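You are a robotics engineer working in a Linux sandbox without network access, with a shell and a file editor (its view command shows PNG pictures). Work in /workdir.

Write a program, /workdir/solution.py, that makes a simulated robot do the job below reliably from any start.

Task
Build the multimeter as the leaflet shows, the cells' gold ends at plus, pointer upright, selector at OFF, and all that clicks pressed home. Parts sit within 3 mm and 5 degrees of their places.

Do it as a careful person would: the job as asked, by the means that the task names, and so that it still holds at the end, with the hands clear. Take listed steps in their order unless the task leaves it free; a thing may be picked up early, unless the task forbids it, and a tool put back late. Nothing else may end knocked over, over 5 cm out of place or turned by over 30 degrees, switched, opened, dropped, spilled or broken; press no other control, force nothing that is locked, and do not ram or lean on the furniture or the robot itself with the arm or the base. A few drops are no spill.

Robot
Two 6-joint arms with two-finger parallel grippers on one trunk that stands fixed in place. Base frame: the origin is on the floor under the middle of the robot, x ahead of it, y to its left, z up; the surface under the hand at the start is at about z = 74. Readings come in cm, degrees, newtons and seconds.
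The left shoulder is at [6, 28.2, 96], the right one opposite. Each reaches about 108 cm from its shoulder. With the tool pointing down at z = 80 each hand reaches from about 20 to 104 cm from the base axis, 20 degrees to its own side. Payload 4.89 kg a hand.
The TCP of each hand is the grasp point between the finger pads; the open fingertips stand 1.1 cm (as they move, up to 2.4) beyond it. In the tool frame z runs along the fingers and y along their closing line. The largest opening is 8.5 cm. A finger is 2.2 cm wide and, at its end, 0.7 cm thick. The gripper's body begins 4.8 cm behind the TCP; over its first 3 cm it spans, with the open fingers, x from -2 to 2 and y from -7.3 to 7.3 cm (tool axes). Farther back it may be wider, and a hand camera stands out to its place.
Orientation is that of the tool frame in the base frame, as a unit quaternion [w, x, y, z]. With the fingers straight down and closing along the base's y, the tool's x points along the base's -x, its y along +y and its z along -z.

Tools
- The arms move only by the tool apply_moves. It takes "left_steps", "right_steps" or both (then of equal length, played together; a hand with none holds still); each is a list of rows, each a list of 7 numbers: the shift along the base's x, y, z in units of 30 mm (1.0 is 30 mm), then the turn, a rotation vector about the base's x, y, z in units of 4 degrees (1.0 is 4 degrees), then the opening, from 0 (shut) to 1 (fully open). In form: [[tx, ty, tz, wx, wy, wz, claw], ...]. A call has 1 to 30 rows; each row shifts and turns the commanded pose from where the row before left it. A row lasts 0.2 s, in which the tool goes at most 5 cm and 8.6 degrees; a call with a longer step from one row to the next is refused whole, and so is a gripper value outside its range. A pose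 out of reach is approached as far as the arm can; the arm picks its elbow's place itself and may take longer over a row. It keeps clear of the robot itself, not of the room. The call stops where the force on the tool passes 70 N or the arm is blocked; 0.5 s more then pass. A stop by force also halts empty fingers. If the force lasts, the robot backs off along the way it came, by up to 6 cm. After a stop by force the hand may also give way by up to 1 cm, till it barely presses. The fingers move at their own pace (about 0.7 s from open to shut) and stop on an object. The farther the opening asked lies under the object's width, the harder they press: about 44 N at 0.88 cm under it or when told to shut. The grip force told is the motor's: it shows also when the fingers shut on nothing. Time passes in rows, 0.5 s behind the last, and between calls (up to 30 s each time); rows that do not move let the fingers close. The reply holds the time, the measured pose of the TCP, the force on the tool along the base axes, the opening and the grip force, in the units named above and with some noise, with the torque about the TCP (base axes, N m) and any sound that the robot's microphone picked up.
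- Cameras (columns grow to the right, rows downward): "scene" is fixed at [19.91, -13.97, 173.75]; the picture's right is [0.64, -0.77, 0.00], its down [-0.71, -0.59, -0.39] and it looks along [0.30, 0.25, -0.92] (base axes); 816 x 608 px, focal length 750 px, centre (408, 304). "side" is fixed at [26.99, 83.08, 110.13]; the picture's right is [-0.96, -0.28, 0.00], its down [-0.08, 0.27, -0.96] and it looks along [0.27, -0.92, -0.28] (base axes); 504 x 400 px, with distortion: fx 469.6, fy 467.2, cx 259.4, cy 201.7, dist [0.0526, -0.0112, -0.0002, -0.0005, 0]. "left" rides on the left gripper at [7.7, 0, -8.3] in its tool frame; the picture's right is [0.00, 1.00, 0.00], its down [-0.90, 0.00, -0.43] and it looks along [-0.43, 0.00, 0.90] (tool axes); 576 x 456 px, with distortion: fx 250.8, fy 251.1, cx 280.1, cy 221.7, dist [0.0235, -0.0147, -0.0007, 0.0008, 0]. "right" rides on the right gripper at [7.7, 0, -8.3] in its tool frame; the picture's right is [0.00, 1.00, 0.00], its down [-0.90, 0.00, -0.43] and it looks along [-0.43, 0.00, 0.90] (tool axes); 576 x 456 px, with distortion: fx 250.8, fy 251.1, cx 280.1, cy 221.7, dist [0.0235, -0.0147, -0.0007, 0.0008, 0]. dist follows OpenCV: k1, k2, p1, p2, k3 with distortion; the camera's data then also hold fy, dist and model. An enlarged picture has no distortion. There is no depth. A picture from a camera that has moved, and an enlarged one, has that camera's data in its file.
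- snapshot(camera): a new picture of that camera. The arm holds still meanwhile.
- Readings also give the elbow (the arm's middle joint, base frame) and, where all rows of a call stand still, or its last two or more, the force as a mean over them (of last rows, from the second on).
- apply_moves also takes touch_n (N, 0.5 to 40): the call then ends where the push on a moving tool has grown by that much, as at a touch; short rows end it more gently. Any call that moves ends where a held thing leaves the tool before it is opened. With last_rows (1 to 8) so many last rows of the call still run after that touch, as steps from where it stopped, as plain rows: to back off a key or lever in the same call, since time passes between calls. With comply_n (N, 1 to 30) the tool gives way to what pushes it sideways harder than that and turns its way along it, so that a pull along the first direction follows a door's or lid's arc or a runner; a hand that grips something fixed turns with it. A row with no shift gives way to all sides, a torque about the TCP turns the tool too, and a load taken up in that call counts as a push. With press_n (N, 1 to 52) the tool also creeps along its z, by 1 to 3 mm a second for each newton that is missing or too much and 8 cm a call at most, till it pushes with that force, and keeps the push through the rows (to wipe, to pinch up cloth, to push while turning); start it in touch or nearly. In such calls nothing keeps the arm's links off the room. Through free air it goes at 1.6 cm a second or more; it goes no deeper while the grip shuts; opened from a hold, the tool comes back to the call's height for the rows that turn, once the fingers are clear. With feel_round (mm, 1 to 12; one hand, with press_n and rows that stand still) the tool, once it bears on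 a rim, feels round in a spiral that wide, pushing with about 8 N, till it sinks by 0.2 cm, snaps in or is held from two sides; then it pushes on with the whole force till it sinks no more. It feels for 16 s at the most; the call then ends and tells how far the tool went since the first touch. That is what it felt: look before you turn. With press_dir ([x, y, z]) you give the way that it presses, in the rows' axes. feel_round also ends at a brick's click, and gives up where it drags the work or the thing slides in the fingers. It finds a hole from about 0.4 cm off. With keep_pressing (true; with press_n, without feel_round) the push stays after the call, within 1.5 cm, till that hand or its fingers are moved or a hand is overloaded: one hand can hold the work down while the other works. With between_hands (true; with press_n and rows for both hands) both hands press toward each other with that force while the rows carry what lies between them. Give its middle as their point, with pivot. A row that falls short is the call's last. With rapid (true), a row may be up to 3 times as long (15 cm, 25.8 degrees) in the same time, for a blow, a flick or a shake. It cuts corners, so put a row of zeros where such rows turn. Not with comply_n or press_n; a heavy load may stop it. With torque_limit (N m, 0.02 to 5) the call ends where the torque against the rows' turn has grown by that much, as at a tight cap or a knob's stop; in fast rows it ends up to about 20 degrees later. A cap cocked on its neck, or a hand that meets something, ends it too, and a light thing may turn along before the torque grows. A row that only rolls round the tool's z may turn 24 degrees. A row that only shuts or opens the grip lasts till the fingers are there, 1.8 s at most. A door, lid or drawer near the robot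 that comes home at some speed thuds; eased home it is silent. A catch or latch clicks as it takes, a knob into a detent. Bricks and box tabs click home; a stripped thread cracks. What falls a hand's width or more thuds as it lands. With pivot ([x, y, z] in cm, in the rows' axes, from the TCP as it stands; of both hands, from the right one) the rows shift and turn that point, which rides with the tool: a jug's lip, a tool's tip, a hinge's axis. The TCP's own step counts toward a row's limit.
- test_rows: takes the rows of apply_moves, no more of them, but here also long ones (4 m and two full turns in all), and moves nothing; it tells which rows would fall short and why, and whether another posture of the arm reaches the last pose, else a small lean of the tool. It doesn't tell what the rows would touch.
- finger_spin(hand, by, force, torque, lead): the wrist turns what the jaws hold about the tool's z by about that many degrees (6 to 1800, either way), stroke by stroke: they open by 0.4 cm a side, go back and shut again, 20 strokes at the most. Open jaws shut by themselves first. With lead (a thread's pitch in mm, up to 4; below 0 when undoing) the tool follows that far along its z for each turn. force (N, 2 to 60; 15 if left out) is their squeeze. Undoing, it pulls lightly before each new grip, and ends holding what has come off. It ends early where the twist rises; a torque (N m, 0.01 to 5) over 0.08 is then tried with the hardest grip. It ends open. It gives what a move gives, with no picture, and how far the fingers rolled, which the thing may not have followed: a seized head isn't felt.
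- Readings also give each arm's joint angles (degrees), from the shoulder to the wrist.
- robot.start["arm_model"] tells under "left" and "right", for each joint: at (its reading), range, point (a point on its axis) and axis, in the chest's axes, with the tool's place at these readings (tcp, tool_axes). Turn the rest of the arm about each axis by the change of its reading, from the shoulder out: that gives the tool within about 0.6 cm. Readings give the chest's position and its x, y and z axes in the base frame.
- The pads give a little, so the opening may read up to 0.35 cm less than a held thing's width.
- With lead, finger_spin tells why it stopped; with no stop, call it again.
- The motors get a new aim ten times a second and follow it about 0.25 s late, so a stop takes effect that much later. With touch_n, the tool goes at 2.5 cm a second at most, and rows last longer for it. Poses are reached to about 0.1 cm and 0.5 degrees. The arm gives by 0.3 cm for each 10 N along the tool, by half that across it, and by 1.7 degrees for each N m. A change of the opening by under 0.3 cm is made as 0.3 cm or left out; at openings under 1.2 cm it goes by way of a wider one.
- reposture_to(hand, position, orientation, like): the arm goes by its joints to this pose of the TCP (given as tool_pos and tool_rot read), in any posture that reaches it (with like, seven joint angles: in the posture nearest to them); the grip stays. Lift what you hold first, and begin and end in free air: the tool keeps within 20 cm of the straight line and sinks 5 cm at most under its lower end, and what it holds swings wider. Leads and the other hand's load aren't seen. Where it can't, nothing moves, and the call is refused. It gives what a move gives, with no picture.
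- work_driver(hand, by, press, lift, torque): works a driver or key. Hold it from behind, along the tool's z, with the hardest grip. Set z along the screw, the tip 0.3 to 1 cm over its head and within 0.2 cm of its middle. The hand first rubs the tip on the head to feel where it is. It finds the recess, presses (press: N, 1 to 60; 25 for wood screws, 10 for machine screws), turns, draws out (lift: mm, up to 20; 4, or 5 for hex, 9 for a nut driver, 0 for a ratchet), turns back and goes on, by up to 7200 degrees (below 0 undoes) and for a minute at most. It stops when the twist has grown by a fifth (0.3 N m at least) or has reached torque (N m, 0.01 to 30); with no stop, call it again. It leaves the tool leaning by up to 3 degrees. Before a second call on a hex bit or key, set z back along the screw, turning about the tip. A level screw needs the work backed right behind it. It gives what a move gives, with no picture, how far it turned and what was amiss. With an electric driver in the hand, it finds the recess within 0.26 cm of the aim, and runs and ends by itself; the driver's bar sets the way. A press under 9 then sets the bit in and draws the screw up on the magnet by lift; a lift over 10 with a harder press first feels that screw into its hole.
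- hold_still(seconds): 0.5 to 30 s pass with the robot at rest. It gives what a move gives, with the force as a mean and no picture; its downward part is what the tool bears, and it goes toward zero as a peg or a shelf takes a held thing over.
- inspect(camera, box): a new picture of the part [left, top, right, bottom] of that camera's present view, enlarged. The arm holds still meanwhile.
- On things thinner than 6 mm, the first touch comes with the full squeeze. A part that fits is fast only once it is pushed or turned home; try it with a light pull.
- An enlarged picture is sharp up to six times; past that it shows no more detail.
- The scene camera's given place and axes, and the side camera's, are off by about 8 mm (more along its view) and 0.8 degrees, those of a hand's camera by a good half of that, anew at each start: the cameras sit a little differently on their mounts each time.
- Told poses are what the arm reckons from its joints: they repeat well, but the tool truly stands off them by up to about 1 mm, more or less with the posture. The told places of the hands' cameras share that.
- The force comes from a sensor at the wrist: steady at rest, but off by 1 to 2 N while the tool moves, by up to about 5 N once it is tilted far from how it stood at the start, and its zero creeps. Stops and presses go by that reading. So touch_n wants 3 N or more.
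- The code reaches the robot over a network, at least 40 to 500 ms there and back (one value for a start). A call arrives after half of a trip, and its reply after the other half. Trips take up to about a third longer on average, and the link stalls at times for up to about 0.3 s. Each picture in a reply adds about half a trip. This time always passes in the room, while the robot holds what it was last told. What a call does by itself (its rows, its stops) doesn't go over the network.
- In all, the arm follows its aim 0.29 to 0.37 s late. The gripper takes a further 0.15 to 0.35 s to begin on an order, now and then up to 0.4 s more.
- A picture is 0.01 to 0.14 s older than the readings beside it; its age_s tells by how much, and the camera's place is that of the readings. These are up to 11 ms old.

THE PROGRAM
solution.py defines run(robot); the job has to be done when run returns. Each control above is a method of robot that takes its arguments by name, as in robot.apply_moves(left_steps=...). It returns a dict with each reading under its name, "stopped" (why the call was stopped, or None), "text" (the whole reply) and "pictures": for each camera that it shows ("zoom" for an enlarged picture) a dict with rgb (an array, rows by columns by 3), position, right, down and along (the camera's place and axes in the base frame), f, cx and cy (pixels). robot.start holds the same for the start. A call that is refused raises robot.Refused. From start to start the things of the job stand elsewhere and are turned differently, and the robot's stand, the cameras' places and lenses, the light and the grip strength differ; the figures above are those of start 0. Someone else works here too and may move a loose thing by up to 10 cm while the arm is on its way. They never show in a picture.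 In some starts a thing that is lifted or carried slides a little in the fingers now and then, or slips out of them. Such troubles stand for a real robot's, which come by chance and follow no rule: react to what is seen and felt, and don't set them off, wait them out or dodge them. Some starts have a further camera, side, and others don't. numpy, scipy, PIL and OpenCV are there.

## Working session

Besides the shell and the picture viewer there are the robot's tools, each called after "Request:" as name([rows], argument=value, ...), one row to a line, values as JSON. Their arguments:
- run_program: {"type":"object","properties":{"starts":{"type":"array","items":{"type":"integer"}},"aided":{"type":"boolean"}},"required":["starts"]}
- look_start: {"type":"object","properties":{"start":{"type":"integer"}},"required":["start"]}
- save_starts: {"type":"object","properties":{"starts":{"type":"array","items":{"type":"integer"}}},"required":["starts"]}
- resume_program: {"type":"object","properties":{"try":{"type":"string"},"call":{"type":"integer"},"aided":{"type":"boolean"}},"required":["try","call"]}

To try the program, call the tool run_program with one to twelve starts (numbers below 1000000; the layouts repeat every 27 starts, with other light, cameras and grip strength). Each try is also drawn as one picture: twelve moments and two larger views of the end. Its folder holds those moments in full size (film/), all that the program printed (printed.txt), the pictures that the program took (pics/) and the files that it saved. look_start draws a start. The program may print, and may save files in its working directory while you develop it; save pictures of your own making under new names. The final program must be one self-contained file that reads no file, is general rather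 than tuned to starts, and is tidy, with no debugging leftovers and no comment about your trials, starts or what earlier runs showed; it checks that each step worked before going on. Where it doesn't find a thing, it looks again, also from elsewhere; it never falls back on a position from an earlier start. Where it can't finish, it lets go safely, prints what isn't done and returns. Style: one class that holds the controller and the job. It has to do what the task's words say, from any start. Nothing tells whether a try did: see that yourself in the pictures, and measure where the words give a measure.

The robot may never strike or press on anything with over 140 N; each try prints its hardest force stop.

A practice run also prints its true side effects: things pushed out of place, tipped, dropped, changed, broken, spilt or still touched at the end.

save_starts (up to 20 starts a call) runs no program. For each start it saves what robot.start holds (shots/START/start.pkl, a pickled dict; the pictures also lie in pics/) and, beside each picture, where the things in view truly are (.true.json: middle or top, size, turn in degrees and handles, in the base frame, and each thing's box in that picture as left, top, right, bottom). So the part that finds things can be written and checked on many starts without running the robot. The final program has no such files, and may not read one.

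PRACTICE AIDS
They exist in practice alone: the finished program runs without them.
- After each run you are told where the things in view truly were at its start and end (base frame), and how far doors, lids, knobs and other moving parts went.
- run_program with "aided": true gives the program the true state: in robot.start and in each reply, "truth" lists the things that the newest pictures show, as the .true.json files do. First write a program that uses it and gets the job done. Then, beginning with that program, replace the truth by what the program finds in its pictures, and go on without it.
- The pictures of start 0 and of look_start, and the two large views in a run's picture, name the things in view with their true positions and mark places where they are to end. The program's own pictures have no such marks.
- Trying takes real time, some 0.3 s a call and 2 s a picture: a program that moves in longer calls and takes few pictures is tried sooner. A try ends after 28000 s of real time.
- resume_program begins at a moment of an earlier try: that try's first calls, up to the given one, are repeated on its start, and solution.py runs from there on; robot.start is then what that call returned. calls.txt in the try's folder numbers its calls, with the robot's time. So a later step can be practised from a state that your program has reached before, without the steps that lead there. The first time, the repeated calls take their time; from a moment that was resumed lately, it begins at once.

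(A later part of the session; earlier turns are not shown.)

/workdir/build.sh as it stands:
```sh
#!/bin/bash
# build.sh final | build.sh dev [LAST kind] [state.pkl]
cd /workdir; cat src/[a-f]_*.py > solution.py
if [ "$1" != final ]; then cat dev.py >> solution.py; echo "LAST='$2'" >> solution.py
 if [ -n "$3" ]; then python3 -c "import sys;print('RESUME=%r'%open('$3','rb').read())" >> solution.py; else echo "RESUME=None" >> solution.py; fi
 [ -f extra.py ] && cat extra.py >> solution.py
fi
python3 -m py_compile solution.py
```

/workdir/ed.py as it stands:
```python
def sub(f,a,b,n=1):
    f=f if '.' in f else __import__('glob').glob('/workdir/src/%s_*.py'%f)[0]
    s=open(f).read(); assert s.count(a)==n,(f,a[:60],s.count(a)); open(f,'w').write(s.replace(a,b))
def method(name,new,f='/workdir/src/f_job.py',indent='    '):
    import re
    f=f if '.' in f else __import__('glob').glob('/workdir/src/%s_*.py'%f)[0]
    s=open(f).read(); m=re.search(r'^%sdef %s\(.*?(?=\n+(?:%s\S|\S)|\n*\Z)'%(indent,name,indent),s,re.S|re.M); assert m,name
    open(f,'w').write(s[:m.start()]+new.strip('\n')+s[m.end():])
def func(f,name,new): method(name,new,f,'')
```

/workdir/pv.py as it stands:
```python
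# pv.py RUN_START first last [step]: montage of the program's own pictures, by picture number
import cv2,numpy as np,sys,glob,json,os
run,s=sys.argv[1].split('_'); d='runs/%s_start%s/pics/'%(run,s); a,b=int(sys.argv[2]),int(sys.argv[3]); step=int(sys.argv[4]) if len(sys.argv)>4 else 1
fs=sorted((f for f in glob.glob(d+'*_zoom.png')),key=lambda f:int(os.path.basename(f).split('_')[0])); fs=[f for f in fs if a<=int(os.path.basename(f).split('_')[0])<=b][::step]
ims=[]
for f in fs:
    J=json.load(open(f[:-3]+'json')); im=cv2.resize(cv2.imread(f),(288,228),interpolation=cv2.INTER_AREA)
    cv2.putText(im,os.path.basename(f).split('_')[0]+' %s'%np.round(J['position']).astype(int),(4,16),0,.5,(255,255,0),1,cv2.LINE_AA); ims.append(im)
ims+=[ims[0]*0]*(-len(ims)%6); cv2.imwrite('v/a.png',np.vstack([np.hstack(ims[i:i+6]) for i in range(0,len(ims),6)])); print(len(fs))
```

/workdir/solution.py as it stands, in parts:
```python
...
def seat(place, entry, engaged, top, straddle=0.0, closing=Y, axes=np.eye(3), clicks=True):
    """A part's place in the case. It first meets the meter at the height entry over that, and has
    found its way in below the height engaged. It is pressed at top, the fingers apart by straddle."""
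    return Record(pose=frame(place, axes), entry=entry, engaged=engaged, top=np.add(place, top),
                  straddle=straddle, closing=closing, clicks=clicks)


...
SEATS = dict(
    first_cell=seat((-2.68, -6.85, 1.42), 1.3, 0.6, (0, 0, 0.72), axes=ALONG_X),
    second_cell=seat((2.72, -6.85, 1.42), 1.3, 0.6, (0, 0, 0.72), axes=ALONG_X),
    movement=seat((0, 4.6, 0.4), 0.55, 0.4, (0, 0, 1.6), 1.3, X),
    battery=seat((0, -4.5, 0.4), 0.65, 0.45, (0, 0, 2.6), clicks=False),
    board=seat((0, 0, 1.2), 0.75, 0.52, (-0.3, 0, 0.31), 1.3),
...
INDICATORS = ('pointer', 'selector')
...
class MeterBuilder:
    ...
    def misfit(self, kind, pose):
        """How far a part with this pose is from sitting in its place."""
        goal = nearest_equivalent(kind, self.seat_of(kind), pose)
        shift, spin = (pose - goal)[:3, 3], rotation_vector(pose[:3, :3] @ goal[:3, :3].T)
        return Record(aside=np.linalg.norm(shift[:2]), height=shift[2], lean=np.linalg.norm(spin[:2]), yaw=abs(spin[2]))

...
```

```bash
cd /workdir; python3 - <<'EOF'
from ed import *
method('engaged','''
    def engaged(self, kind):
        """Whether the part has found its way into its seat. An indicator can't be turned once it has clicked."""
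        off = self.misfit(kind, self.parts[kind])
        slack = 10 if kind not in INDICATORS else 4.7 if self.clicked else 3
        return off.aside < 0.3 and off.height < SEATS[kind].engaged + 0.15 and off.lean < 15 and off.yaw < slack
''')
EOF
rm -f extra.py; ./build.sh final; cp solution.py v/final_035.py; rm -rf v/src_035; cp -r src v/src_035; diff v/final_030.py solution.py | grep '^>' | cut -c1-160; awk 'length>135' solution.py | wc -l; python3 -m pyflakes solution.py 2>&1 | head -3
```

```text
>     """Fits a base and a thing on or over it to two cameras' views, the second of which may be a little off.
>     Gives the fits and the corrected views."""
>         bodies, rigs = [Record(**vars(base)), Record(**vars(thing))], [rig(views[:1]), rig(views[1:], (0.1, 0.3))]
>         adjust(bodies, rigs, windows)
>         return (*bodies, rigs[0].views + rigs[1].views)
>     return max([plain] + tries, key=lambda fits: fits[0].match + fits[1].match + 0.03 * (fits is plain))
> 
> 
> def best_heading(model, pose, views, screens):
>     """Of this pose and the upright ones at its place, the one that the views bear out best."""
>     starts = [pose] + [frame(pose[:3, 3], turn(Z, yaw)) for yaw in range(0, 360, 3)]
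>     fits = [body(model, start, (0.3, (1, 1, 8))) for start in starts]
>     for fit in fits:
>         adjust([fit], [rig(views)], (0.14, 0.08, 0.05), screens)
>     return max(fits, key=lambda fit: fit.support).pose
> def obstacles(solids, slack=0.0):
>     """What the fingers have to keep clear of. They may graze the ground and the boards on it from above,
>     and by the slack from the side."""
>     ground = (solids.tone <= WOOD) & (solids.half[:, :2].min(1) > 1.3)
>     solids.centre[ground] -= 0.2 * Z
>     solids.half[ground, :2] -= slack
>     """Poses in which the shut fingertips, bearing on top of a part, draw it into the open, or None.
>     A part on the mat is to stay on it, and one beside it is to stay near it."""
>     def off_mat(point):
>         x, y, _ = carry(inverse(bench), point)
>         return max(abs(x) - 33, abs(y + 3) - 16.5)
> 
>     def room(stroke):
>         found = np.array([gaps(fences, skin + share * stroke).min() for share in (0.17, 0.5, 1)])
>         astray = off_mat(top + stroke) - (2 if off_mat(top) > 0 else min(0, max(-3, off_mat(top))))
>         return np.sum(np.minimum(found, 1.5) + 4 * np.minimum(found, 0)) - 3 * max(astray, 0)
> 
>     strokes = [length * turn(Z, heading) @ X for length in (3, 1.5) for heading in range(0, 360, 20)]
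>     for stroke, ahead, yaw in itertools.product(sorted(strokes, key=room, reverse=True)[:12], (0, 0.4, 0.8), range(-90, 90, 15)):
>         start = frame(top + ahead * unit(stroke) + tip_reach(0) * Z, turn(Z, yaw) @ DOWN)
>         path = [shifted(start, share * stroke) for share in (0, 0.5, 1)]
> INDICATORS = ('pointer', 'selector')
>                 size=np.array(picture['rgb'].shape[1::-1]), tint=None, opening=1.0, load=None, tried=[], trail=[])
>         hand = self.hands[side]
>                 self.follow({side: path}, 2.0 if hand.load else 4.5)
>                 hand.trail, self.hands[other(side)].trail = hand.trail + [path[:-1]], []
>             hand.tried += [goal] * 6
>         """Takes a hand out of the way. From a tight spot it first goes back the way it came."""
>         hand, places = self.hands[side], self.parking_places(side)
> 
>         def goals():
>             yield from places
>             while hand.trail:
>                 height = self.tool(side)[2, 3]
>                 self.follow({side: [shifted(pose, max(0, height - pose[2, 3]) * Z) for pose in hand.trail.pop()[::-1]]}, 2.0)
>                 yield from places
> 
>             self.travel(side, goals())
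>         hand.trail = []
>     def transfer(self, kind, slack, limit):
>         solids = obstacles(self.solids(kind), slack)
>         direct = (tilt < 55 or pinned) and plan_transfer(kind, pose, seats, solids, workers, limit)
>         detour = plan_transfer(kind, pose, rests, solids, workers, direct.cost - 2.2 if direct else limit)
>     def plan(self, kind):
>         """The best transfer for a part, or None. Where room is short, a tight grip gets the first tries."""
>         roomy = self.transfer(kind, 0, 8)
>         if roomy and roomy.cost < 4.5 or sum(len(hand.tried) for hand in self.hands.values()) > 6:
>             return roomy
>         return self.transfer(kind, 0.15, 4.5) or roomy
> 
>         meter, thing, views = fit_together(meter, thing, views)
>         """Sees how the part under the hand sits now, and gives the pictures. A needle may have swung far round."""
>         model = SHAPES[kind]
>         self.parts[kind], views = self.sight(side, kind, body(model, self.parts[kind], (0.3, 5)))
>         if kind in INDICATORS:
>             swung = best_heading(model, self.parts[kind], views, nearby(self.solids(kind), self.middle(kind), 9))
>             if turn_between(swung, self.parts[kind]) > 3:
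>                 self.parts[kind], views = self.sight(side, kind, body(model, swung, (0.3, 5)))
>         """Whether the part has found its way into its seat. An indicator can't be turned once it has clicked."""
>         slack = 10 if kind not in INDICATORS else 4.7 if self.clicked else 3
>         return off.aside < 0.3 and off.height < SEATS[kind].engaged + 0.15 and off.lean < 15 and off.yaw < slack
1
python3.13: No module named pyflakes
```

Request:
run_program(starts=[3537,3782,4058,4357,4657,4955,5253,5551,5849,6147,6445,6743])

```text
start 3537: the program ran to its end; ended at 1698 s after 869 calls; force stops 0; side effects: none; picture: runs/035_start3537/film.png
truly, at the start (base frame, cm): meter case middle [59.1, 4.0, 76.3], turned -90.0 degrees; block battery middle [50.9, 17.9, 76.2], turned -133.0 degrees; switch rotor middle [53.3, -15.5, 75.5], turned 114.0 degrees; scale plate middle [61.8, 29.5, 76.3], turned -90.0 degrees; round cell middle [45.1, 29.0, 76.5], turned -90.0 degrees; round cell middle [41.0, 22.5, 75.6], turned -67.0 degrees; battery cover middle [68.6, 20.0, 77.0], turned -95.0 degrees; range board middle [54.4, 29.5, 77.8], turned -90.0 degrees; meter fuse middle [42.4, -22.9, 75.6], turned 98.0 degrees; buzzer middle [64.1, -29.9, 74.7], turned 0.0 degrees; zero trimmer middle [39.8, -18.1, 75.6], turned -169.0 degrees; range panel middle [41.6, 5.2, 76.5], turned 167.0 degrees; range selector middle [48.5, -9.3, 75.9], turned -89.0 degrees; zero wheel middle [54.3, -5.2, 75.6], turned 36.0 degrees; red jack middle [48.7, -13.1, 75.6], turned -5.0 degrees; black jack middle [47.6, -32.9, 74.7], turned -178.0 degrees
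truly, at the end (base frame, cm): meter case middle [59.5, 4.1, 76.3], turned -90.0 degrees; block battery middle [55.0, 4.0, 76.6], turned 90.0 degrees; switch rotor middle [59.5, 4.4, 77.0], turned -170.0 degrees; scale plate middle [65.1, 4.0, 77.2], turned -90.0 degrees; round cell middle [52.7, 1.3, 76.4], turned -90.0 degrees; round cell middle [52.6, 6.7, 76.4], turned -90.0 degrees; battery cover middle [53.9, 4.0, 77.5], turned -90.0 degrees; range board middle [59.5, 4.1, 77.8], turned -90.0 degrees; buzzer middle [58.5, 7.1, 77.1], turned 41.0 degrees; zero trimmer middle [59.5, 1.4, 77.9], turned -89.0 degrees; range panel middle [59.5, 4.1, 76.9], turned -90.0 degrees; range selector middle [59.5, 4.4, 79.6], turned -89.0 degrees; zero wheel middle [59.5, 1.4, 79.2], turned 51.0 degrees; red jack middle [60.8, -0.5, 78.8], turned -143.0 degrees; black jack middle [58.2, -0.6, 78.8], turned 57.0 degrees; meter movement middle [64.1, 4.1, 76.7], turned -90.0 degrees

start 3782: the program ran to its end; ended at 1678 s after 866 calls; force stops 0; side effects: none; picture: runs/035_start3782/film.png
truly, at the start (base frame, cm): meter case middle [58.5, 0.4, 76.3], turned -88.0 degrees; block battery middle [55.5, 16.5, 76.2], turned 112.0 degrees; switch rotor middle [71.4, -5.3, 75.5], turned -173.0 degrees; scale plate middle [60.1, 26.0, 76.3], turned -88.0 degrees; round cell middle [40.0, 18.9, 75.6], turned -70.0 degrees; round cell middle [42.7, 11.0, 75.8], turned -95.0 degrees; battery cover middle [66.6, 14.4, 77.0], turned -8.0 degrees; range board middle [52.7, 25.7, 77.8], turned -88.0 degrees; meter fuse middle [45.3, -8.0, 75.2], turned 53.0 degrees; buzzer middle [61.0, -9.0, 75.6], turned 1.0 degrees; zero trimmer middle [44.9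, 0.3, 75.6], turned -175.0 degrees; range panel middle [55.2, -15.3, 76.5], turned 180.0 degrees; range selector middle [52.1, -25.5, 75.9], turned 127.0 degrees; zero wheel middle [39.0, -27.2, 74.7], turned 45.0 degrees; red jack middle [57.1, -30.7, 75.6], turned 42.0 degrees; black jack middle [70.4, -26.8, 75.6], turned -132.0 degrees
truly, at the end (base frame, cm): meter case middle [58.9, 0.4, 76.3], turned -87.0 degrees; block battery middle [54.3, 0.1, 76.6], turned 93.0 degrees; switch rotor middle [58.8, 0.7, 77.0], turned -110.0 degrees; scale plate middle [64.4, 0.7, 77.2], turned -87.0 degrees; round cell middle [51.9, 2.7, 76.4], turned -87.0 degrees; round cell middle [52.2, -2.7, 76.4], turned -87.0 degrees; battery cover middle [53.3, 0.1, 77.5], turned -87.0 degrees; range board middle [58.9, 0.4, 77.8], turned -87.0 degrees; meter fuse middle [59.9, 3.9, 77.1], turned 93.0 degrees; buzzer middle [57.7, 3.4, 77.1], turned 5.0 degrees; zero trimmer middle [59.0, -2.3, 77.9], turned 2.0 degrees; range panel middle [58.9, 0.4, 76.9], turned -87.0 degrees; range selector middle [58.9, 0.7, 79.6], turned -87.0 degrees; zero wheel middle [59.0, -2.3, 79.2], turned -27.0 degrees; red jack middle [60.4, -4.2, 78.8], turned 148.0 degrees; black jack middle [57.8, -4.3, 78.8], turned 157.0 degrees

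start 4058: the program ran to its end; ended at 1727 s after 971 calls; force stops 0; side effects: none; picture: runs/035_start4058/film.png
truly, at the start (base frame, cm): meter case middle [44.1, 4.0, 76.3], turned -90.0 degrees; block battery middle [56.2, 18.2, 76.2], turned -167.0 degrees; switch rotor middle [46.3, -29.3, 75.2], turned -69.0 degrees; scale plate middle [46.8, 29.5, 76.3], turned -90.0 degrees; round cell middle [25.2, 22.4, 75.6], turned -71.0 degrees; round cell middle [28.7, 14.2, 75.6], turned -36.0 degrees; battery cover middle [54.6, 29.6, 77.0], turned -101.0 degrees; range board middle [39.4, 29.5, 77.8], turned -90.0 degrees; meter fuse middle [48.8, -24.2, 75.2], turned -3.0 degrees; buzzer middle [40.8, -20.4, 75.6], turned 145.0 degrees; zero trimmer middle [30.0, -30.9, 75.6], turned -72.0 degrees; range panel middle [43.1, -11.0, 76.5], turned -93.0 degrees; range selector middle [34.6, -16.4, 75.9], turned -79.0 degrees; zero wheel middle [23.3, -6.4, 74.7], turned 154.0 degrees; red jack middle [34.4, -21.5, 75.6], turned 11.0 degrees; black jack middle [31.6, -21.1, 75.6], turned 30.0 degrees
truly, at the end (base frame, cm): meter case middle [44.3, 4.0, 76.3], turned -90.0 degrees; block battery middle [39.8, 4.0, 76.6], turned -89.0 degrees; switch rotor middle [44.3, 4.3, 77.0], turned 90.0 degrees; scale plate middle [49.9, 4.0, 77.2], turned -89.0 degrees; round cell middle [37.5, 6.7, 76.4], turned -90.0 degrees; round cell middle [37.5, 1.3, 76.4], turned -90.0 degrees; battery cover middle [38.7, 4.0, 77.5], turned 90.0 degrees; range board middle [44.3, 4.0, 77.8], turned -90.0 degrees; meter fuse middle [45.5, 7.5, 77.1], turned -90.0 degrees; buzzer middle [43.3, 7.1, 77.1], turned 146.0 degrees; zero trimmer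 middle [44.3, 1.3, 77.9], turned -90.0 degrees; range panel middle [44.3, 4.0, 76.9], turned -90.0 degrees; range selector middle [44.3, 4.3, 79.6], turned -89.0 degrees; zero wheel middle [44.3, 1.3, 79.2], turned 64.0 degrees; red jack middle [45.6, -0.6, 78.8], turned -110.0 degrees; black jack middle [43.0, -0.6, 78.8], turned -170.0 degrees

start 4357: the program ran to its end; ended at 1539 s after 877 calls; force stops 0; side effects: none; picture: runs/035_start4357/film.png
truly, at the start (base frame, cm): meter case middle [47.1, -0.1, 76.3], turned -89.0 degrees; block battery middle [46.4, 11.6, 76.2], turned 13.0 degrees; switch rotor middle [57.3, -24.8, 75.5], turned 48.0 degrees; scale plate middle [49.2, 25.4, 76.3], turned -89.0 degrees; round cell middle [28.5, 18.6, 75.6], turned -52.0 degrees; round cell middle [28.2, 12.6, 75.6], turned -42.0 degrees; battery cover middle [56.2, 16.1, 77.0], turned -94.0 degrees; range board middle [41.8, 25.3, 77.8], turned -89.0 degrees; meter fuse middle [39.4, -21.2, 75.2], turned 137.0 degrees; buzzer middle [47.9, -26.6, 75.6], turned 14.0 degrees; zero trimmer middle [34.5, 0.6, 75.6], turned -30.0 degrees; range panel middle [41.6, -11.6, 76.5], turned -11.0 degrees; range selector middle [46.6, -32.0, 75.9], turned 78.0 degrees; zero wheel middle [32.2, -5.9, 75.6], turned -59.0 degrees; red jack middle [53.5, -34.5, 74.7], turned -2.0 degrees; black jack middle [29.2, -2.2, 75.6], turned -177.0 degrees
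truly, at the end (base frame, cm): meter case middle [47.4, -0.2, 76.3], turned -88.0 degrees; block battery middle [42.9, -0.3, 76.6], turned 92.0 degrees; scale plate middle [53.0, 0.0, 77.2], turned -88.0 degrees; round cell middle [40.7, -3.1, 76.4], turned -88.0 degrees; round cell middle [40.5, 2.3, 76.4], turned -89.0 degrees; battery cover middle [41.8, -0.4, 77.5], turned -88.0 degrees; range board middle [47.4, -0.2, 77.8], turned -88.0 degrees; meter fuse middle [48.5, 3.4, 77.1], turned 92.0 degrees; buzzer middle [46.3, 2.9, 77.1], turned 16.0 degrees; zero trimmer middle [47.5, -2.9, 77.9], turned -89.0 degrees; range panel middle [47.4, -0.2, 76.9], turned -88.0 degrees; range selector middle [47.4, 0.1, 79.6], turned -89.0 degrees; zero wheel middle [47.5, -2.9, 79.2], turned -117.0 degrees; red jack middle [48.9, -4.8, 78.8], turned 141.0 degrees; black jack middle [46.3, -4.8, 78.8], turned -92.0 degrees; meter movement middle [52.0, -0.1, 76.7], turned -88.0 degrees

start 4657: the program ran to its end; ended at 1592 s after 914 calls; force stops 0; side effects: none; picture: runs/035_start4657/film.png
truly, at the start (base frame, cm): meter case middle [59.1, -1.0, 76.3], turned -90.0 degrees; block battery middle [57.7, 8.3, 76.2], turned 10.0 degrees; switch rotor middle [67.2, -26.8, 75.5], turned 141.0 degrees; scale plate middle [61.8, 24.5, 76.3], turned -90.0 degrees; round cell middle [41.4, 23.9, 75.6], turned 54.0 degrees; round cell middle [40.9, 10.0, 75.6], turned -43.0 degrees; battery cover middle [69.4, 24.4, 77.0], turned -94.0 degrees; range board middle [54.4, 24.5, 77.8], turned -90.0 degrees; meter fuse middle [50.4, -9.7, 75.2], turned -38.0 degrees; buzzer middle [64.1, -35.3, 74.7], turned -1.0 degrees; zero trimmer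 middle [40.6, -30.8, 75.6], turned -162.0 degrees; range panel middle [58.1, -16.0, 76.5], turned -93.0 degrees; range selector middle [73.0, -30.0, 75.8], turned -81.0 degrees; zero wheel middle [46.8, -33.5, 75.6], turned -147.0 degrees; red jack middle [44.0, -10.9, 75.6], turned 33.0 degrees; black jack middle [36.2, -22.0, 74.7], turned -100.0 degrees
truly, at the end (base frame, cm): meter case middle [59.4, -1.0, 76.3], turned -90.0 degrees; block battery middle [54.9, -1.1, 76.6], turned -90.0 degrees; scale plate middle [65.0, -1.1, 77.2], turned -90.0 degrees; round cell middle [52.6, -3.8, 76.4], turned -90.0 degrees; round cell middle [52.6, 1.6, 76.4], turned -90.0 degrees; battery cover middle [53.8, -1.1, 77.5], turned -90.0 degrees; range board middle [59.4, -1.0, 77.8], turned -90.0 degrees; meter fuse middle [60.6, 2.4, 77.1], turned -90.0 degrees; buzzer middle [58.4, 2.0, 77.1], turned 93.0 degrees; zero trimmer middle [59.4, -3.7, 77.9], turned 179.0 degrees; range panel middle [59.4, -1.0, 76.9], turned -90.0 degrees; range selector middle [59.4, -0.7, 79.6], turned -90.0 degrees; zero wheel middle [59.4, -3.7, 79.2], turned -61.0 degrees; red jack middle [60.7, -5.6, 78.8], turned -119.0 degrees; black jack middle [58.1, -5.7, 78.8], turned -56.0 degrees; meter movement middle [64.0, -1.0, 76.7], turned -90.0 degrees

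start 4955: the program ran to its end; ended at 1684 s after 917 calls; force stops 0; side effects: none; picture: runs/035_start4955/film.png
truly, at the start (base frame, cm): meter case middle [44.1, -1.0, 76.3], turned -90.0 degrees; block battery middle [39.7, 9.1, 76.2], turned 76.0 degrees; switch rotor middle [34.9, -32.5, 75.5], turned 74.0 degrees; scale plate middle [46.8, 24.5, 76.3], turned -90.0 degrees; round cell middle [29.2, 18.6, 76.0], turned 155.0 degrees; round cell middle [27.8, 7.1, 75.6], turned 150.0 degrees; battery cover middle [53.6, 15.0, 77.0], turned -95.0 degrees; range board middle [39.4, 24.5, 77.8], turned -90.0 degrees; meter fuse middle [44.0, -33.5, 75.2], turned 173.0 degrees; buzzer middle [33.0, -1.1, 75.6], turned 148.0 degrees; zero trimmer middle [55.5, -24.2, 75.6], turned -4.0 degrees; range panel middle [40.4, -19.1, 76.5], turned 90.0 degrees; range selector middle [43.9, -28.4, 75.9], turned 0.0 degrees; zero wheel middle [23.3, -22.9, 74.7], turned 176.0 degrees; red jack middle [29.5, -11.3, 75.6], turned 13.0 degrees; black jack middle [26.3, -14.9, 75.6], turned 112.0 degrees
truly, at the end (base frame, cm): meter case middle [44.3, -1.0, 76.3], turned -90.0 degrees; block battery middle [39.8, -1.1, 76.6], turned 90.0 degrees; switch rotor middle [44.3, -0.7, 77.0], turned 148.0 degrees; scale plate middle [49.9, -1.0, 77.2], turned -89.0 degrees; round cell middle [37.4, -3.8, 76.4], turned -90.0 degrees; round cell middle [37.4, 1.6, 76.4], turned -90.0 degrees; battery cover middle [38.7, -1.1, 77.5], turned -90.0 degrees; range board middle [44.3, -1.0, 77.8], turned -90.0 degrees; buzzer middle [43.3, 2.1, 77.1], turned 147.0 degrees; zero trimmer middle [44.3, -3.7, 77.9], turned 1.0 degrees; range panel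 middle [44.3, -1.0, 76.9], turned -90.0 degrees; range selector middle [43.9, -28.4, 75.9], turned 0.0 degrees; zero wheel middle [23.3, -22.9, 74.7], turned 176.0 degrees; red jack middle [45.6, -5.6, 78.8], turned -133.0 degrees; black jack middle [43.0, -5.7, 78.9], turned -91.0 degrees; meter movement middle [48.9, -1.0, 76.7], turned -90.0 degrees
Not done, because no free way for the left hand: black_jack, wheel, selector

start 5253: the program ran to its end; ended at 1610 s after 921 calls; force stops 0; side effects: none; picture: runs/035_start5253/film.png
truly, at the start (base frame, cm): meter case middle [52.5, -4.9, 76.3], turned -89.0 degrees; block battery middle [40.3, 3.7, 76.2], turned 99.0 degrees; switch rotor middle [38.2, -9.9, 75.5], turned -52.0 degrees; scale plate middle [54.7, 20.6, 76.3], turned -89.0 degrees; round cell middle [34.5, 21.1, 75.6], turned -54.0 degrees; round cell middle [34.6, 2.6, 75.6], turned -179.0 degrees; battery cover middle [61.7, 11.3, 77.0], turned -94.0 degrees; range board middle [47.3, 20.5, 77.8], turned -89.0 degrees; meter fuse middle [51.8, -33.1, 75.2], turned -161.0 degrees; buzzer middle [32.4, -21.7, 74.7], turned -86.0 degrees; zero trimmer middle [65.7, -10.3, 75.6], turned 26.0 degrees; range panel middle [51.8, -19.9, 76.5], turned -92.0 degrees; range selector middle [45.7, -28.9, 75.9], turned -96.0 degrees; zero wheel middle [61.9, -31.2, 75.6], turned 105.0 degrees; red jack middle [56.4, -36.8, 75.6], turned 148.0 degrees; black jack middle [65.2, -31.7, 75.6], turned -93.0 degrees
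truly, at the end (base frame, cm): meter case middle [52.9, -4.9, 76.3], turned -89.0 degrees; block battery middle [48.4, -5.0, 76.7], turned 91.0 degrees; switch rotor middle [52.9, -4.6, 77.0], turned 25.0 degrees; scale plate middle [58.5, -4.8, 77.2], turned -89.0 degrees; round cell middle [46.1, -7.8, 76.4], turned -89.0 degrees; round cell middle [46.0, -2.4, 76.4], turned -89.0 degrees; battery cover middle [47.3, -5.0, 77.5], turned -89.0 degrees; range board middle [52.9, -4.9, 77.8], turned -89.0 degrees; meter fuse middle [54.0, -1.3, 77.1], turned -89.0 degrees; buzzer middle [51.8, -1.8, 77.1], turned -173.0 degrees; zero trimmer middle [53.0, -7.6, 77.9], turned -178.0 degrees; range panel middle [52.9, -4.9, 76.9], turned -89.0 degrees; range selector middle [52.9, -4.6, 79.6], turned -89.0 degrees; zero wheel middle [53.0, -7.6, 79.2], turned -163.0 degrees; red jack middle [54.3, -9.5, 78.8], turned 166.0 degrees; black jack middle [51.7, -9.5, 78.8], turned 172.0 degrees

start 5551: the program ran to its end; ended at 1794 s after 885 calls; force stops 0; side effects: none; picture: runs/035_start5551/film.png
truly, at the start (base frame, cm): meter case middle [48.1, -0.5, 76.3], turned -91.0 degrees; block battery middle [46.7, 15.2, 76.2], turned 72.0 degrees; switch rotor middle [33.2, -4.4, 75.5], turned -75.0 degrees; scale plate middle [51.4, 25.0, 76.3], turned -91.0 degrees; round cell middle [33.5, 27.5, 76.0], turned 1.0 degrees; round cell middle [31.9, 15.6, 75.6], turned -84.0 degrees; battery cover middle [58.0, 15.3, 77.0], turned -96.0 degrees; range board middle [44.0, 25.1, 77.8], turned -91.0 degrees; meter fuse middle [30.6, 6.9, 75.2], turned 166.0 degrees; buzzer middle [33.6, -10.1, 75.6], turned 90.0 degrees; zero trimmer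 middle [50.7, -30.9, 75.6], turned -21.0 degrees; range panel middle [46.8, -15.5, 76.5], turned -95.0 degrees; range selector middle [56.3, -27.3, 75.9], turned -127.0 degrees; zero wheel middle [39.1, -25.6, 75.6], turned 42.0 degrees; red jack middle [28.3, -28.7, 75.6], turned 150.0 degrees; black jack middle [41.5, -31.8, 75.6], turned 94.0 degrees
truly, at the end (base frame, cm): meter case middle [48.6, -0.4, 76.3], turned -91.0 degrees; block battery middle [44.0, -0.4, 76.7], turned -90.0 degrees; switch rotor middle [48.5, -0.1, 77.0], turned -166.0 degrees; scale plate middle [54.1, -0.5, 77.2], turned -91.0 degrees; round cell middle [41.7, -3.0, 76.4], turned -91.0 degrees; round cell middle [41.7, 2.4, 76.4], turned -91.0 degrees; battery cover middle [43.0, -0.3, 77.5], turned -91.0 degrees; range board middle [48.6, -0.4, 77.8], turned -91.0 degrees; meter fuse middle [49.8, 3.1, 77.1], turned 89.0 degrees; buzzer middle [47.6, 2.7, 77.1], turned 90.0 degrees; zero trimmer middle [48.5, -3.1, 77.9], turned 180.0 degrees; range panel middle [48.6, -0.4, 76.9], turned -91.0 degrees; range selector middle [48.6, -0.1, 79.6], turned -91.0 degrees; zero wheel middle [48.5, -3.1, 79.2], turned 131.0 degrees; red jack middle [49.8, -5.0, 78.8], turned 140.0 degrees; black jack middle [47.2, -5.0, 78.8], turned 169.0 degrees

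start 5849: the program ran to its end; ended at 1527 s after 890 calls; force stops 0; side effects: none; picture: runs/035_start5849/film.png
truly, at the start (base frame, cm): meter case middle [49.3, -4.4, 76.3], turned -89.0 degrees; block battery middle [43.4, 12.8, 76.2], turned -12.0 degrees; switch rotor middle [29.6, -13.5, 75.2], turned 14.0 degrees; scale plate middle [51.7, 21.1, 76.3], turned -89.0 degrees; round cell middle [25.9, 15.3, 74.7], turned -98.0 degrees; round cell middle [32.1, 7.1, 75.6], turned 122.0 degrees; battery cover middle [58.6, 11.7, 77.0], turned -94.0 degrees; range board middle [44.3, 21.0, 77.8], turned -89.0 degrees; meter fuse middle [37.0, -32.2, 75.2], turned 118.0 degrees; buzzer middle [41.9, -27.5, 75.6], turned -137.0 degrees; zero trimmer middle [42.3, -14.3, 75.6], turned 16.0 degrees; range panel middle [48.5, -19.4, 76.5], turned -93.0 degrees; range selector middle [48.0, -35.0, 75.9], turned 87.0 degrees; zero wheel middle [57.8, -32.7, 75.6], turned -130.0 degrees; red jack middle [46.0, -39.6, 74.7], turned 124.0 degrees; black jack middle [63.0, -29.5, 75.6], turned -103.0 degrees
truly, at the end (base frame, cm): meter case middle [49.7, -4.2, 76.3], turned -89.0 degrees; block battery middle [45.2, -4.3, 76.6], turned -88.0 degrees; switch rotor middle [49.7, -3.9, 77.0], turned -88.0 degrees; scale plate middle [55.3, -4.0, 77.2], turned -89.0 degrees; round cell middle [42.8, -1.7, 76.4], turned -89.0 degrees; round cell middle [42.9, -7.1, 76.4], turned -88.0 degrees; battery cover middle [44.1, -4.3, 77.5], turned -89.0 degrees; range board middle [49.7, -4.2, 77.8], turned -88.0 degrees; meter fuse middle [50.8, -0.7, 77.1], turned 92.0 degrees; buzzer middle [48.6, -1.1, 77.1], turned -135.0 degrees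; zero trimmer middle [49.8, -6.9, 77.9], turned -179.0 degrees; range panel middle [49.7, -4.2, 76.9], turned -89.0 degrees; range selector middle [49.7, -3.9, 79.6], turned -88.0 degrees; zero wheel middle [49.8, -6.9, 79.2], turned -39.0 degrees; red jack middle [51.1, -8.8, 78.8], turned 6.0 degrees; black jack middle [48.5, -8.8, 78.8], turned 125.0 degrees

start 6147: the program ran to its end; ended at 1669 s after 831 calls; force stops 0; side effects: none; picture: runs/035_start6147/film.png
truly, at the start (base frame, cm): meter case middle [44.1, 4.0, 76.3], turned -90.0 degrees; block battery middle [36.2, 13.3, 76.2], turned -174.0 degrees; switch rotor middle [35.4, -28.1, 75.5], turned -2.0 degrees; scale plate middle [46.8, 29.5, 76.3], turned -90.0 degrees; round cell middle [27.8, 34.2, 75.6], turned -137.0 degrees; round cell middle [25.9, 25.9, 75.6], turned -54.0 degrees; battery cover middle [53.6, 20.0, 77.0], turned -95.0 degrees; range board middle [39.4, 29.5, 77.8], turned -90.0 degrees; meter fuse middle [22.0, 16.3, 74.3], turned -114.0 degrees; buzzer middle [23.1, 21.0, 74.7], turned 167.0 degrees; zero trimmer middle [43.7, -28.8, 75.6], turned -75.0 degrees; range panel middle [43.1, -11.0, 76.5], turned -93.0 degrees; range selector middle [50.0, -21.4, 75.9], turned -174.0 degrees; zero wheel middle [37.1, -19.9, 75.6], turned -94.0 degrees; red jack middle [22.2, -13.6, 74.7], turned -111.0 degrees; black jack middle [27.3, -4.4, 75.6], turned -72.0 degrees
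truly, at the end (base frame, cm): meter case middle [44.4, 4.0, 76.3], turned -90.0 degrees; block battery middle [39.9, 3.9, 76.6], turned 90.0 degrees; switch rotor middle [44.4, 4.3, 77.0], turned 73.0 degrees; scale plate middle [50.0, 4.0, 77.2], turned -90.0 degrees; round cell middle [37.6, 1.2, 76.4], turned -90.0 degrees; round cell middle [37.5, 6.6, 76.4], turned -89.0 degrees; battery cover middle [38.8, 3.9, 77.5], turned -90.0 degrees; range board middle [44.4, 4.0, 77.8], turned -90.0 degrees; meter fuse middle [45.6, 7.3, 77.1], turned 90.0 degrees; buzzer middle [43.4, 7.1, 77.1], turned 138.0 degrees; zero trimmer middle [44.4, 1.3, 77.9], turned -89.0 degrees; range panel middle [44.4, 4.0, 76.9], turned -90.0 degrees; range selector middle [44.4, 4.3, 79.6], turned -90.0 degrees; zero wheel middle [44.4, 1.3, 79.2], turned -4.0 degrees; red jack middle [45.7, -0.6, 78.8], turned -152.0 degrees; black jack middle [43.1, -0.6, 78.8], turned 155.0 degrees

start 6445: the program ran to its end; ended at 1523 s after 861 calls; force stops 0; side effects: none; picture: runs/035_start6445/film.png
truly, at the start (base frame, cm): meter case middle [54.1, 4.0, 76.3], turned -90.0 degrees; block battery middle [45.9, 19.4, 76.2], turned -84.0 degrees; switch rotor middle [34.0, -19.5, 75.1], turned 103.0 degrees; scale plate middle [56.8, 29.5, 76.3], turned -90.0 degrees; round cell middle [37.4, 28.8, 75.9], turned 176.0 degrees; round cell middle [35.5, 20.2, 75.6], turned -66.0 degrees; battery cover middle [63.6, 20.0, 77.0], turned -95.0 degrees; range board middle [49.4, 29.5, 77.8], turned -90.0 degrees; meter fuse middle [31.1, 19.1, 74.3], turned 38.0 degrees; buzzer middle [38.5, -2.2, 75.6], turned -134.0 degrees; zero trimmer middle [39.3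, 6.6, 75.6], turned -20.0 degrees; range panel middle [53.1, -11.0, 76.5], turned -93.0 degrees; range selector middle [63.3, -25.5, 75.9], turned 76.0 degrees; zero wheel middle [31.8, -6.9, 74.7], turned -160.0 degrees; red jack middle [37.9, 9.9, 75.6], turned 87.0 degrees; black jack middle [36.7, 2.6, 75.6], turned 8.0 degrees
truly, at the end (base frame, cm): meter case middle [54.5, 3.7, 76.3], turned -90.0 degrees; block battery middle [50.0, 3.7, 76.6], turned -90.0 degrees; switch rotor middle [54.5, 4.0, 77.0], turned 178.0 degrees; scale plate middle [60.0, 3.7, 77.2], turned -90.0 degrees; round cell middle [47.6, 1.0, 76.4], turned -90.0 degrees; round cell middle [47.6, 6.4, 76.4], turned -90.0 degrees; battery cover middle [48.9, 3.7, 77.5], turned -90.0 degrees; range board middle [54.5, 3.7, 77.8], turned -89.0 degrees; meter fuse middle [55.6, 7.2, 77.1], turned 91.0 degrees; buzzer middle [53.4, 6.8, 77.1], turned -134.0 degrees; zero trimmer middle [54.5, 1.0, 77.9], turned 91.0 degrees; range panel middle [54.5, 3.7, 76.9], turned -90.0 degrees; range selector middle [54.5, 4.0, 79.6], turned -90.0 degrees; zero wheel middle [54.5, 1.0, 79.2], turned -56.0 degrees; red jack middle [55.8, -0.9, 78.8], turned -160.0 degrees; black jack middle [53.2, -0.9, 78.8], turned -169.0 degrees

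start 6743: the program ran to its end; ended at 1541 s after 886 calls; force stops 0; side effects: none; picture: runs/035_start6743/film.png
truly, at the start (base frame, cm): meter case middle [48.4, -0.2, 76.3], turned -90.0 degrees; block battery middle [43.9, 10.4, 76.2], turned 86.0 degrees; switch rotor middle [37.7, -28.7, 75.5], turned 91.0 degrees; scale plate middle [51.1, 25.3, 76.3], turned -90.0 degrees; round cell middle [29.3, 21.7, 75.6], turned -140.0 degrees; round cell middle [29.3, 16.3, 75.6], turned 179.0 degrees; battery cover middle [57.9, 15.7, 77.0], turned -95.0 degrees; range board middle [43.7, 25.3, 77.8], turned -90.0 degrees; meter fuse middle [26.9, -31.8, 74.3], turned 106.0 degrees; buzzer middle [59.2, -13.5, 75.6], turned -135.0 degrees; zero trimmer middle [52.7, -12.3, 75.6], turned 24.0 degrees; range panel middle [47.4, -15.2, 76.5], turned -94.0 degrees; range selector middle [59.5, -24.1, 75.9], turned -167.0 degrees; zero wheel middle [42.2, -19.3, 75.6], turned -175.0 degrees; red jack middle [33.9, -32.9, 75.6], turned -14.0 degrees; black jack middle [54.4, -16.6, 75.6], turned -87.0 degrees
truly, at the end (base frame, cm): meter case middle [48.7, -0.4, 76.3], turned -90.0 degrees; block battery middle [44.2, -0.3, 76.6], turned 90.0 degrees; switch rotor middle [48.8, -0.1, 77.0], turned 175.0 degrees; scale plate middle [54.3, -0.3, 77.2], turned -90.0 degrees; round cell middle [41.9, -3.1, 76.4], turned -90.0 degrees; round cell middle [41.9, 2.3, 76.4], turned -90.0 degrees; battery cover middle [43.1, -0.4, 77.5], turned -90.0 degrees; range board middle [48.7, -0.4, 77.8], turned -90.0 degrees; meter fuse middle [50.0, 3.1, 77.1], turned -90.0 degrees; buzzer middle [47.7, 2.7, 77.1], turned -165.0 degrees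; zero trimmer middle [48.7, -3.1, 77.9], turned -178.0 degrees; range panel middle [48.7, -0.4, 76.9], turned -90.0 degrees; range selector middle [48.7, -0.1, 79.6], turned -90.0 degrees; zero wheel middle [48.7, -3.1, 79.2], turned -85.0 degrees; red jack middle [50.0, -5.0, 78.8], turned 162.0 degrees; black jack middle [47.4, -5.0, 78.8], turned -94.0 degrees
```

```bash
cd /workdir
OMP_NUM_THREADS=1 python3 endv.py 035; cp v/a.png v/b.png; wc -l runs/035_start4955/calls.txt; tail -n 125 runs/035_start4955/calls.txt | awk '{printf "%s %s %s; ",$1,$2,substr($4,1,4)}'; python3 pv.py 035_4955 780 920
```

```text
917 runs/035_start4955/calls.txt
793 1449.6 test; 794 1454.8 appl; 795 1455.0 test; 796 1461.7 appl; 797 1462.9 appl; 798 1463.1 insp; 799 1463.3 test; 800 1465.7 appl; 801 1465.9 insp; 802 1467.5 test; 803 1471.7 appl; 804 1471.8 test; 805 1478.2 appl; 806 1478.4 insp; 807 1479.5 appl; 808 1482.4 appl; 809 1483.8 appl; 810 1485.3 appl; 811 1485.5 test; 812 1489.9 appl; 813 1492.8 appl; 814 1494.2 appl; 815 1496.0 appl; 816 1497.8 appl; 817 1497.9 test; 818 1503.7 appl; 819 1503.9 test; 820 1507.7 appl; 821 1507.8 insp; 822 1508.3 test; 823 1510.6 appl; 824 1510.8 insp; 825 1514.2 test; 826 1518.8 appl; 827 1519.0 test; 828 1526.1 appl; 829 1528.5 appl; 830 1528.7 insp; 831 1529.8 appl; 832 1533.0 appl; 833 1534.4 appl; 834 1536.6 appl; 835 1538.2 appl; 836 1538.3 test; 837 1542.9 appl; 838 1544.7 appl; 839 1544.9 test; 840 1550.6 appl; 841 1550.8 insp; 842 1551.0 insp; 843 1553.2 appl; 844 1556.0 appl; 845 1557.4 appl; 846 1559.0 appl; 847 1559.1 insp; 848 1559.3 insp; 849 1561.7 appl; 850 1561.9 test; 851 1565.8 appl; 852 1568.5 appl; 853 1570.3 appl; 854 1572.0 appl; 855 1573.0 appl; 856 1574.0 appl; 857 1575.3 appl; 858 1577.1 appl; 859 1577.3 insp; 860 1577.5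 insp; 861 1578.7 test; 862 1584.1 appl; 863 1584.2 test; 864 1588.8 appl; 865 1589.0 insp; 866 1589.2 test; 867 1591.6 appl; 868 1591.8 insp; 869 1598.6 test; 870 1601.8 appl; 871 1601.9 insp; 872 1603.0 appl; 873 1606.0 appl; 874 1607.4 appl; 875 1608.9 appl; 876 1609.1 test; 877 1613.6 appl; 878 1616.3 appl; 879 1617.7 appl; 880 1619.5 appl; 881 1621.2 appl; 882 1621.4 test; 883 1625.6 appl; 884 1625.7 insp; 885 1626.0 test; 886 1628.5 appl; 887 1628.7 insp; 888 1632.3 test; 889 1636.2 appl; 890 1636.4 test; 891 1643.0 appl; 892 1643.2 insp; 893 1644.3 appl; 894 1647.5 appl; 895 1648.9 appl; 896 1650.9 appl; 897 1652.5 appl; 898 1652.7 test; 899 1657.6 appl; 900 1659.4 appl; 901 1659.7 test; 902 1664.2 appl; 903 1664.4 insp; 904 1664.6 insp; 905 1667.0 appl; 906 1667.2 insp; 907 1667.4 insp; 908 1669.9 appl; 909 1672.9 appl; 910 1674.2 appl; 911 1675.6 appl; 912 1675.8 insp; 913 1676.0 insp; 914 1678.5 appl; 915 1680.0 appl; 916 1682.1 appl; 917 1684.3 appl; 30
```

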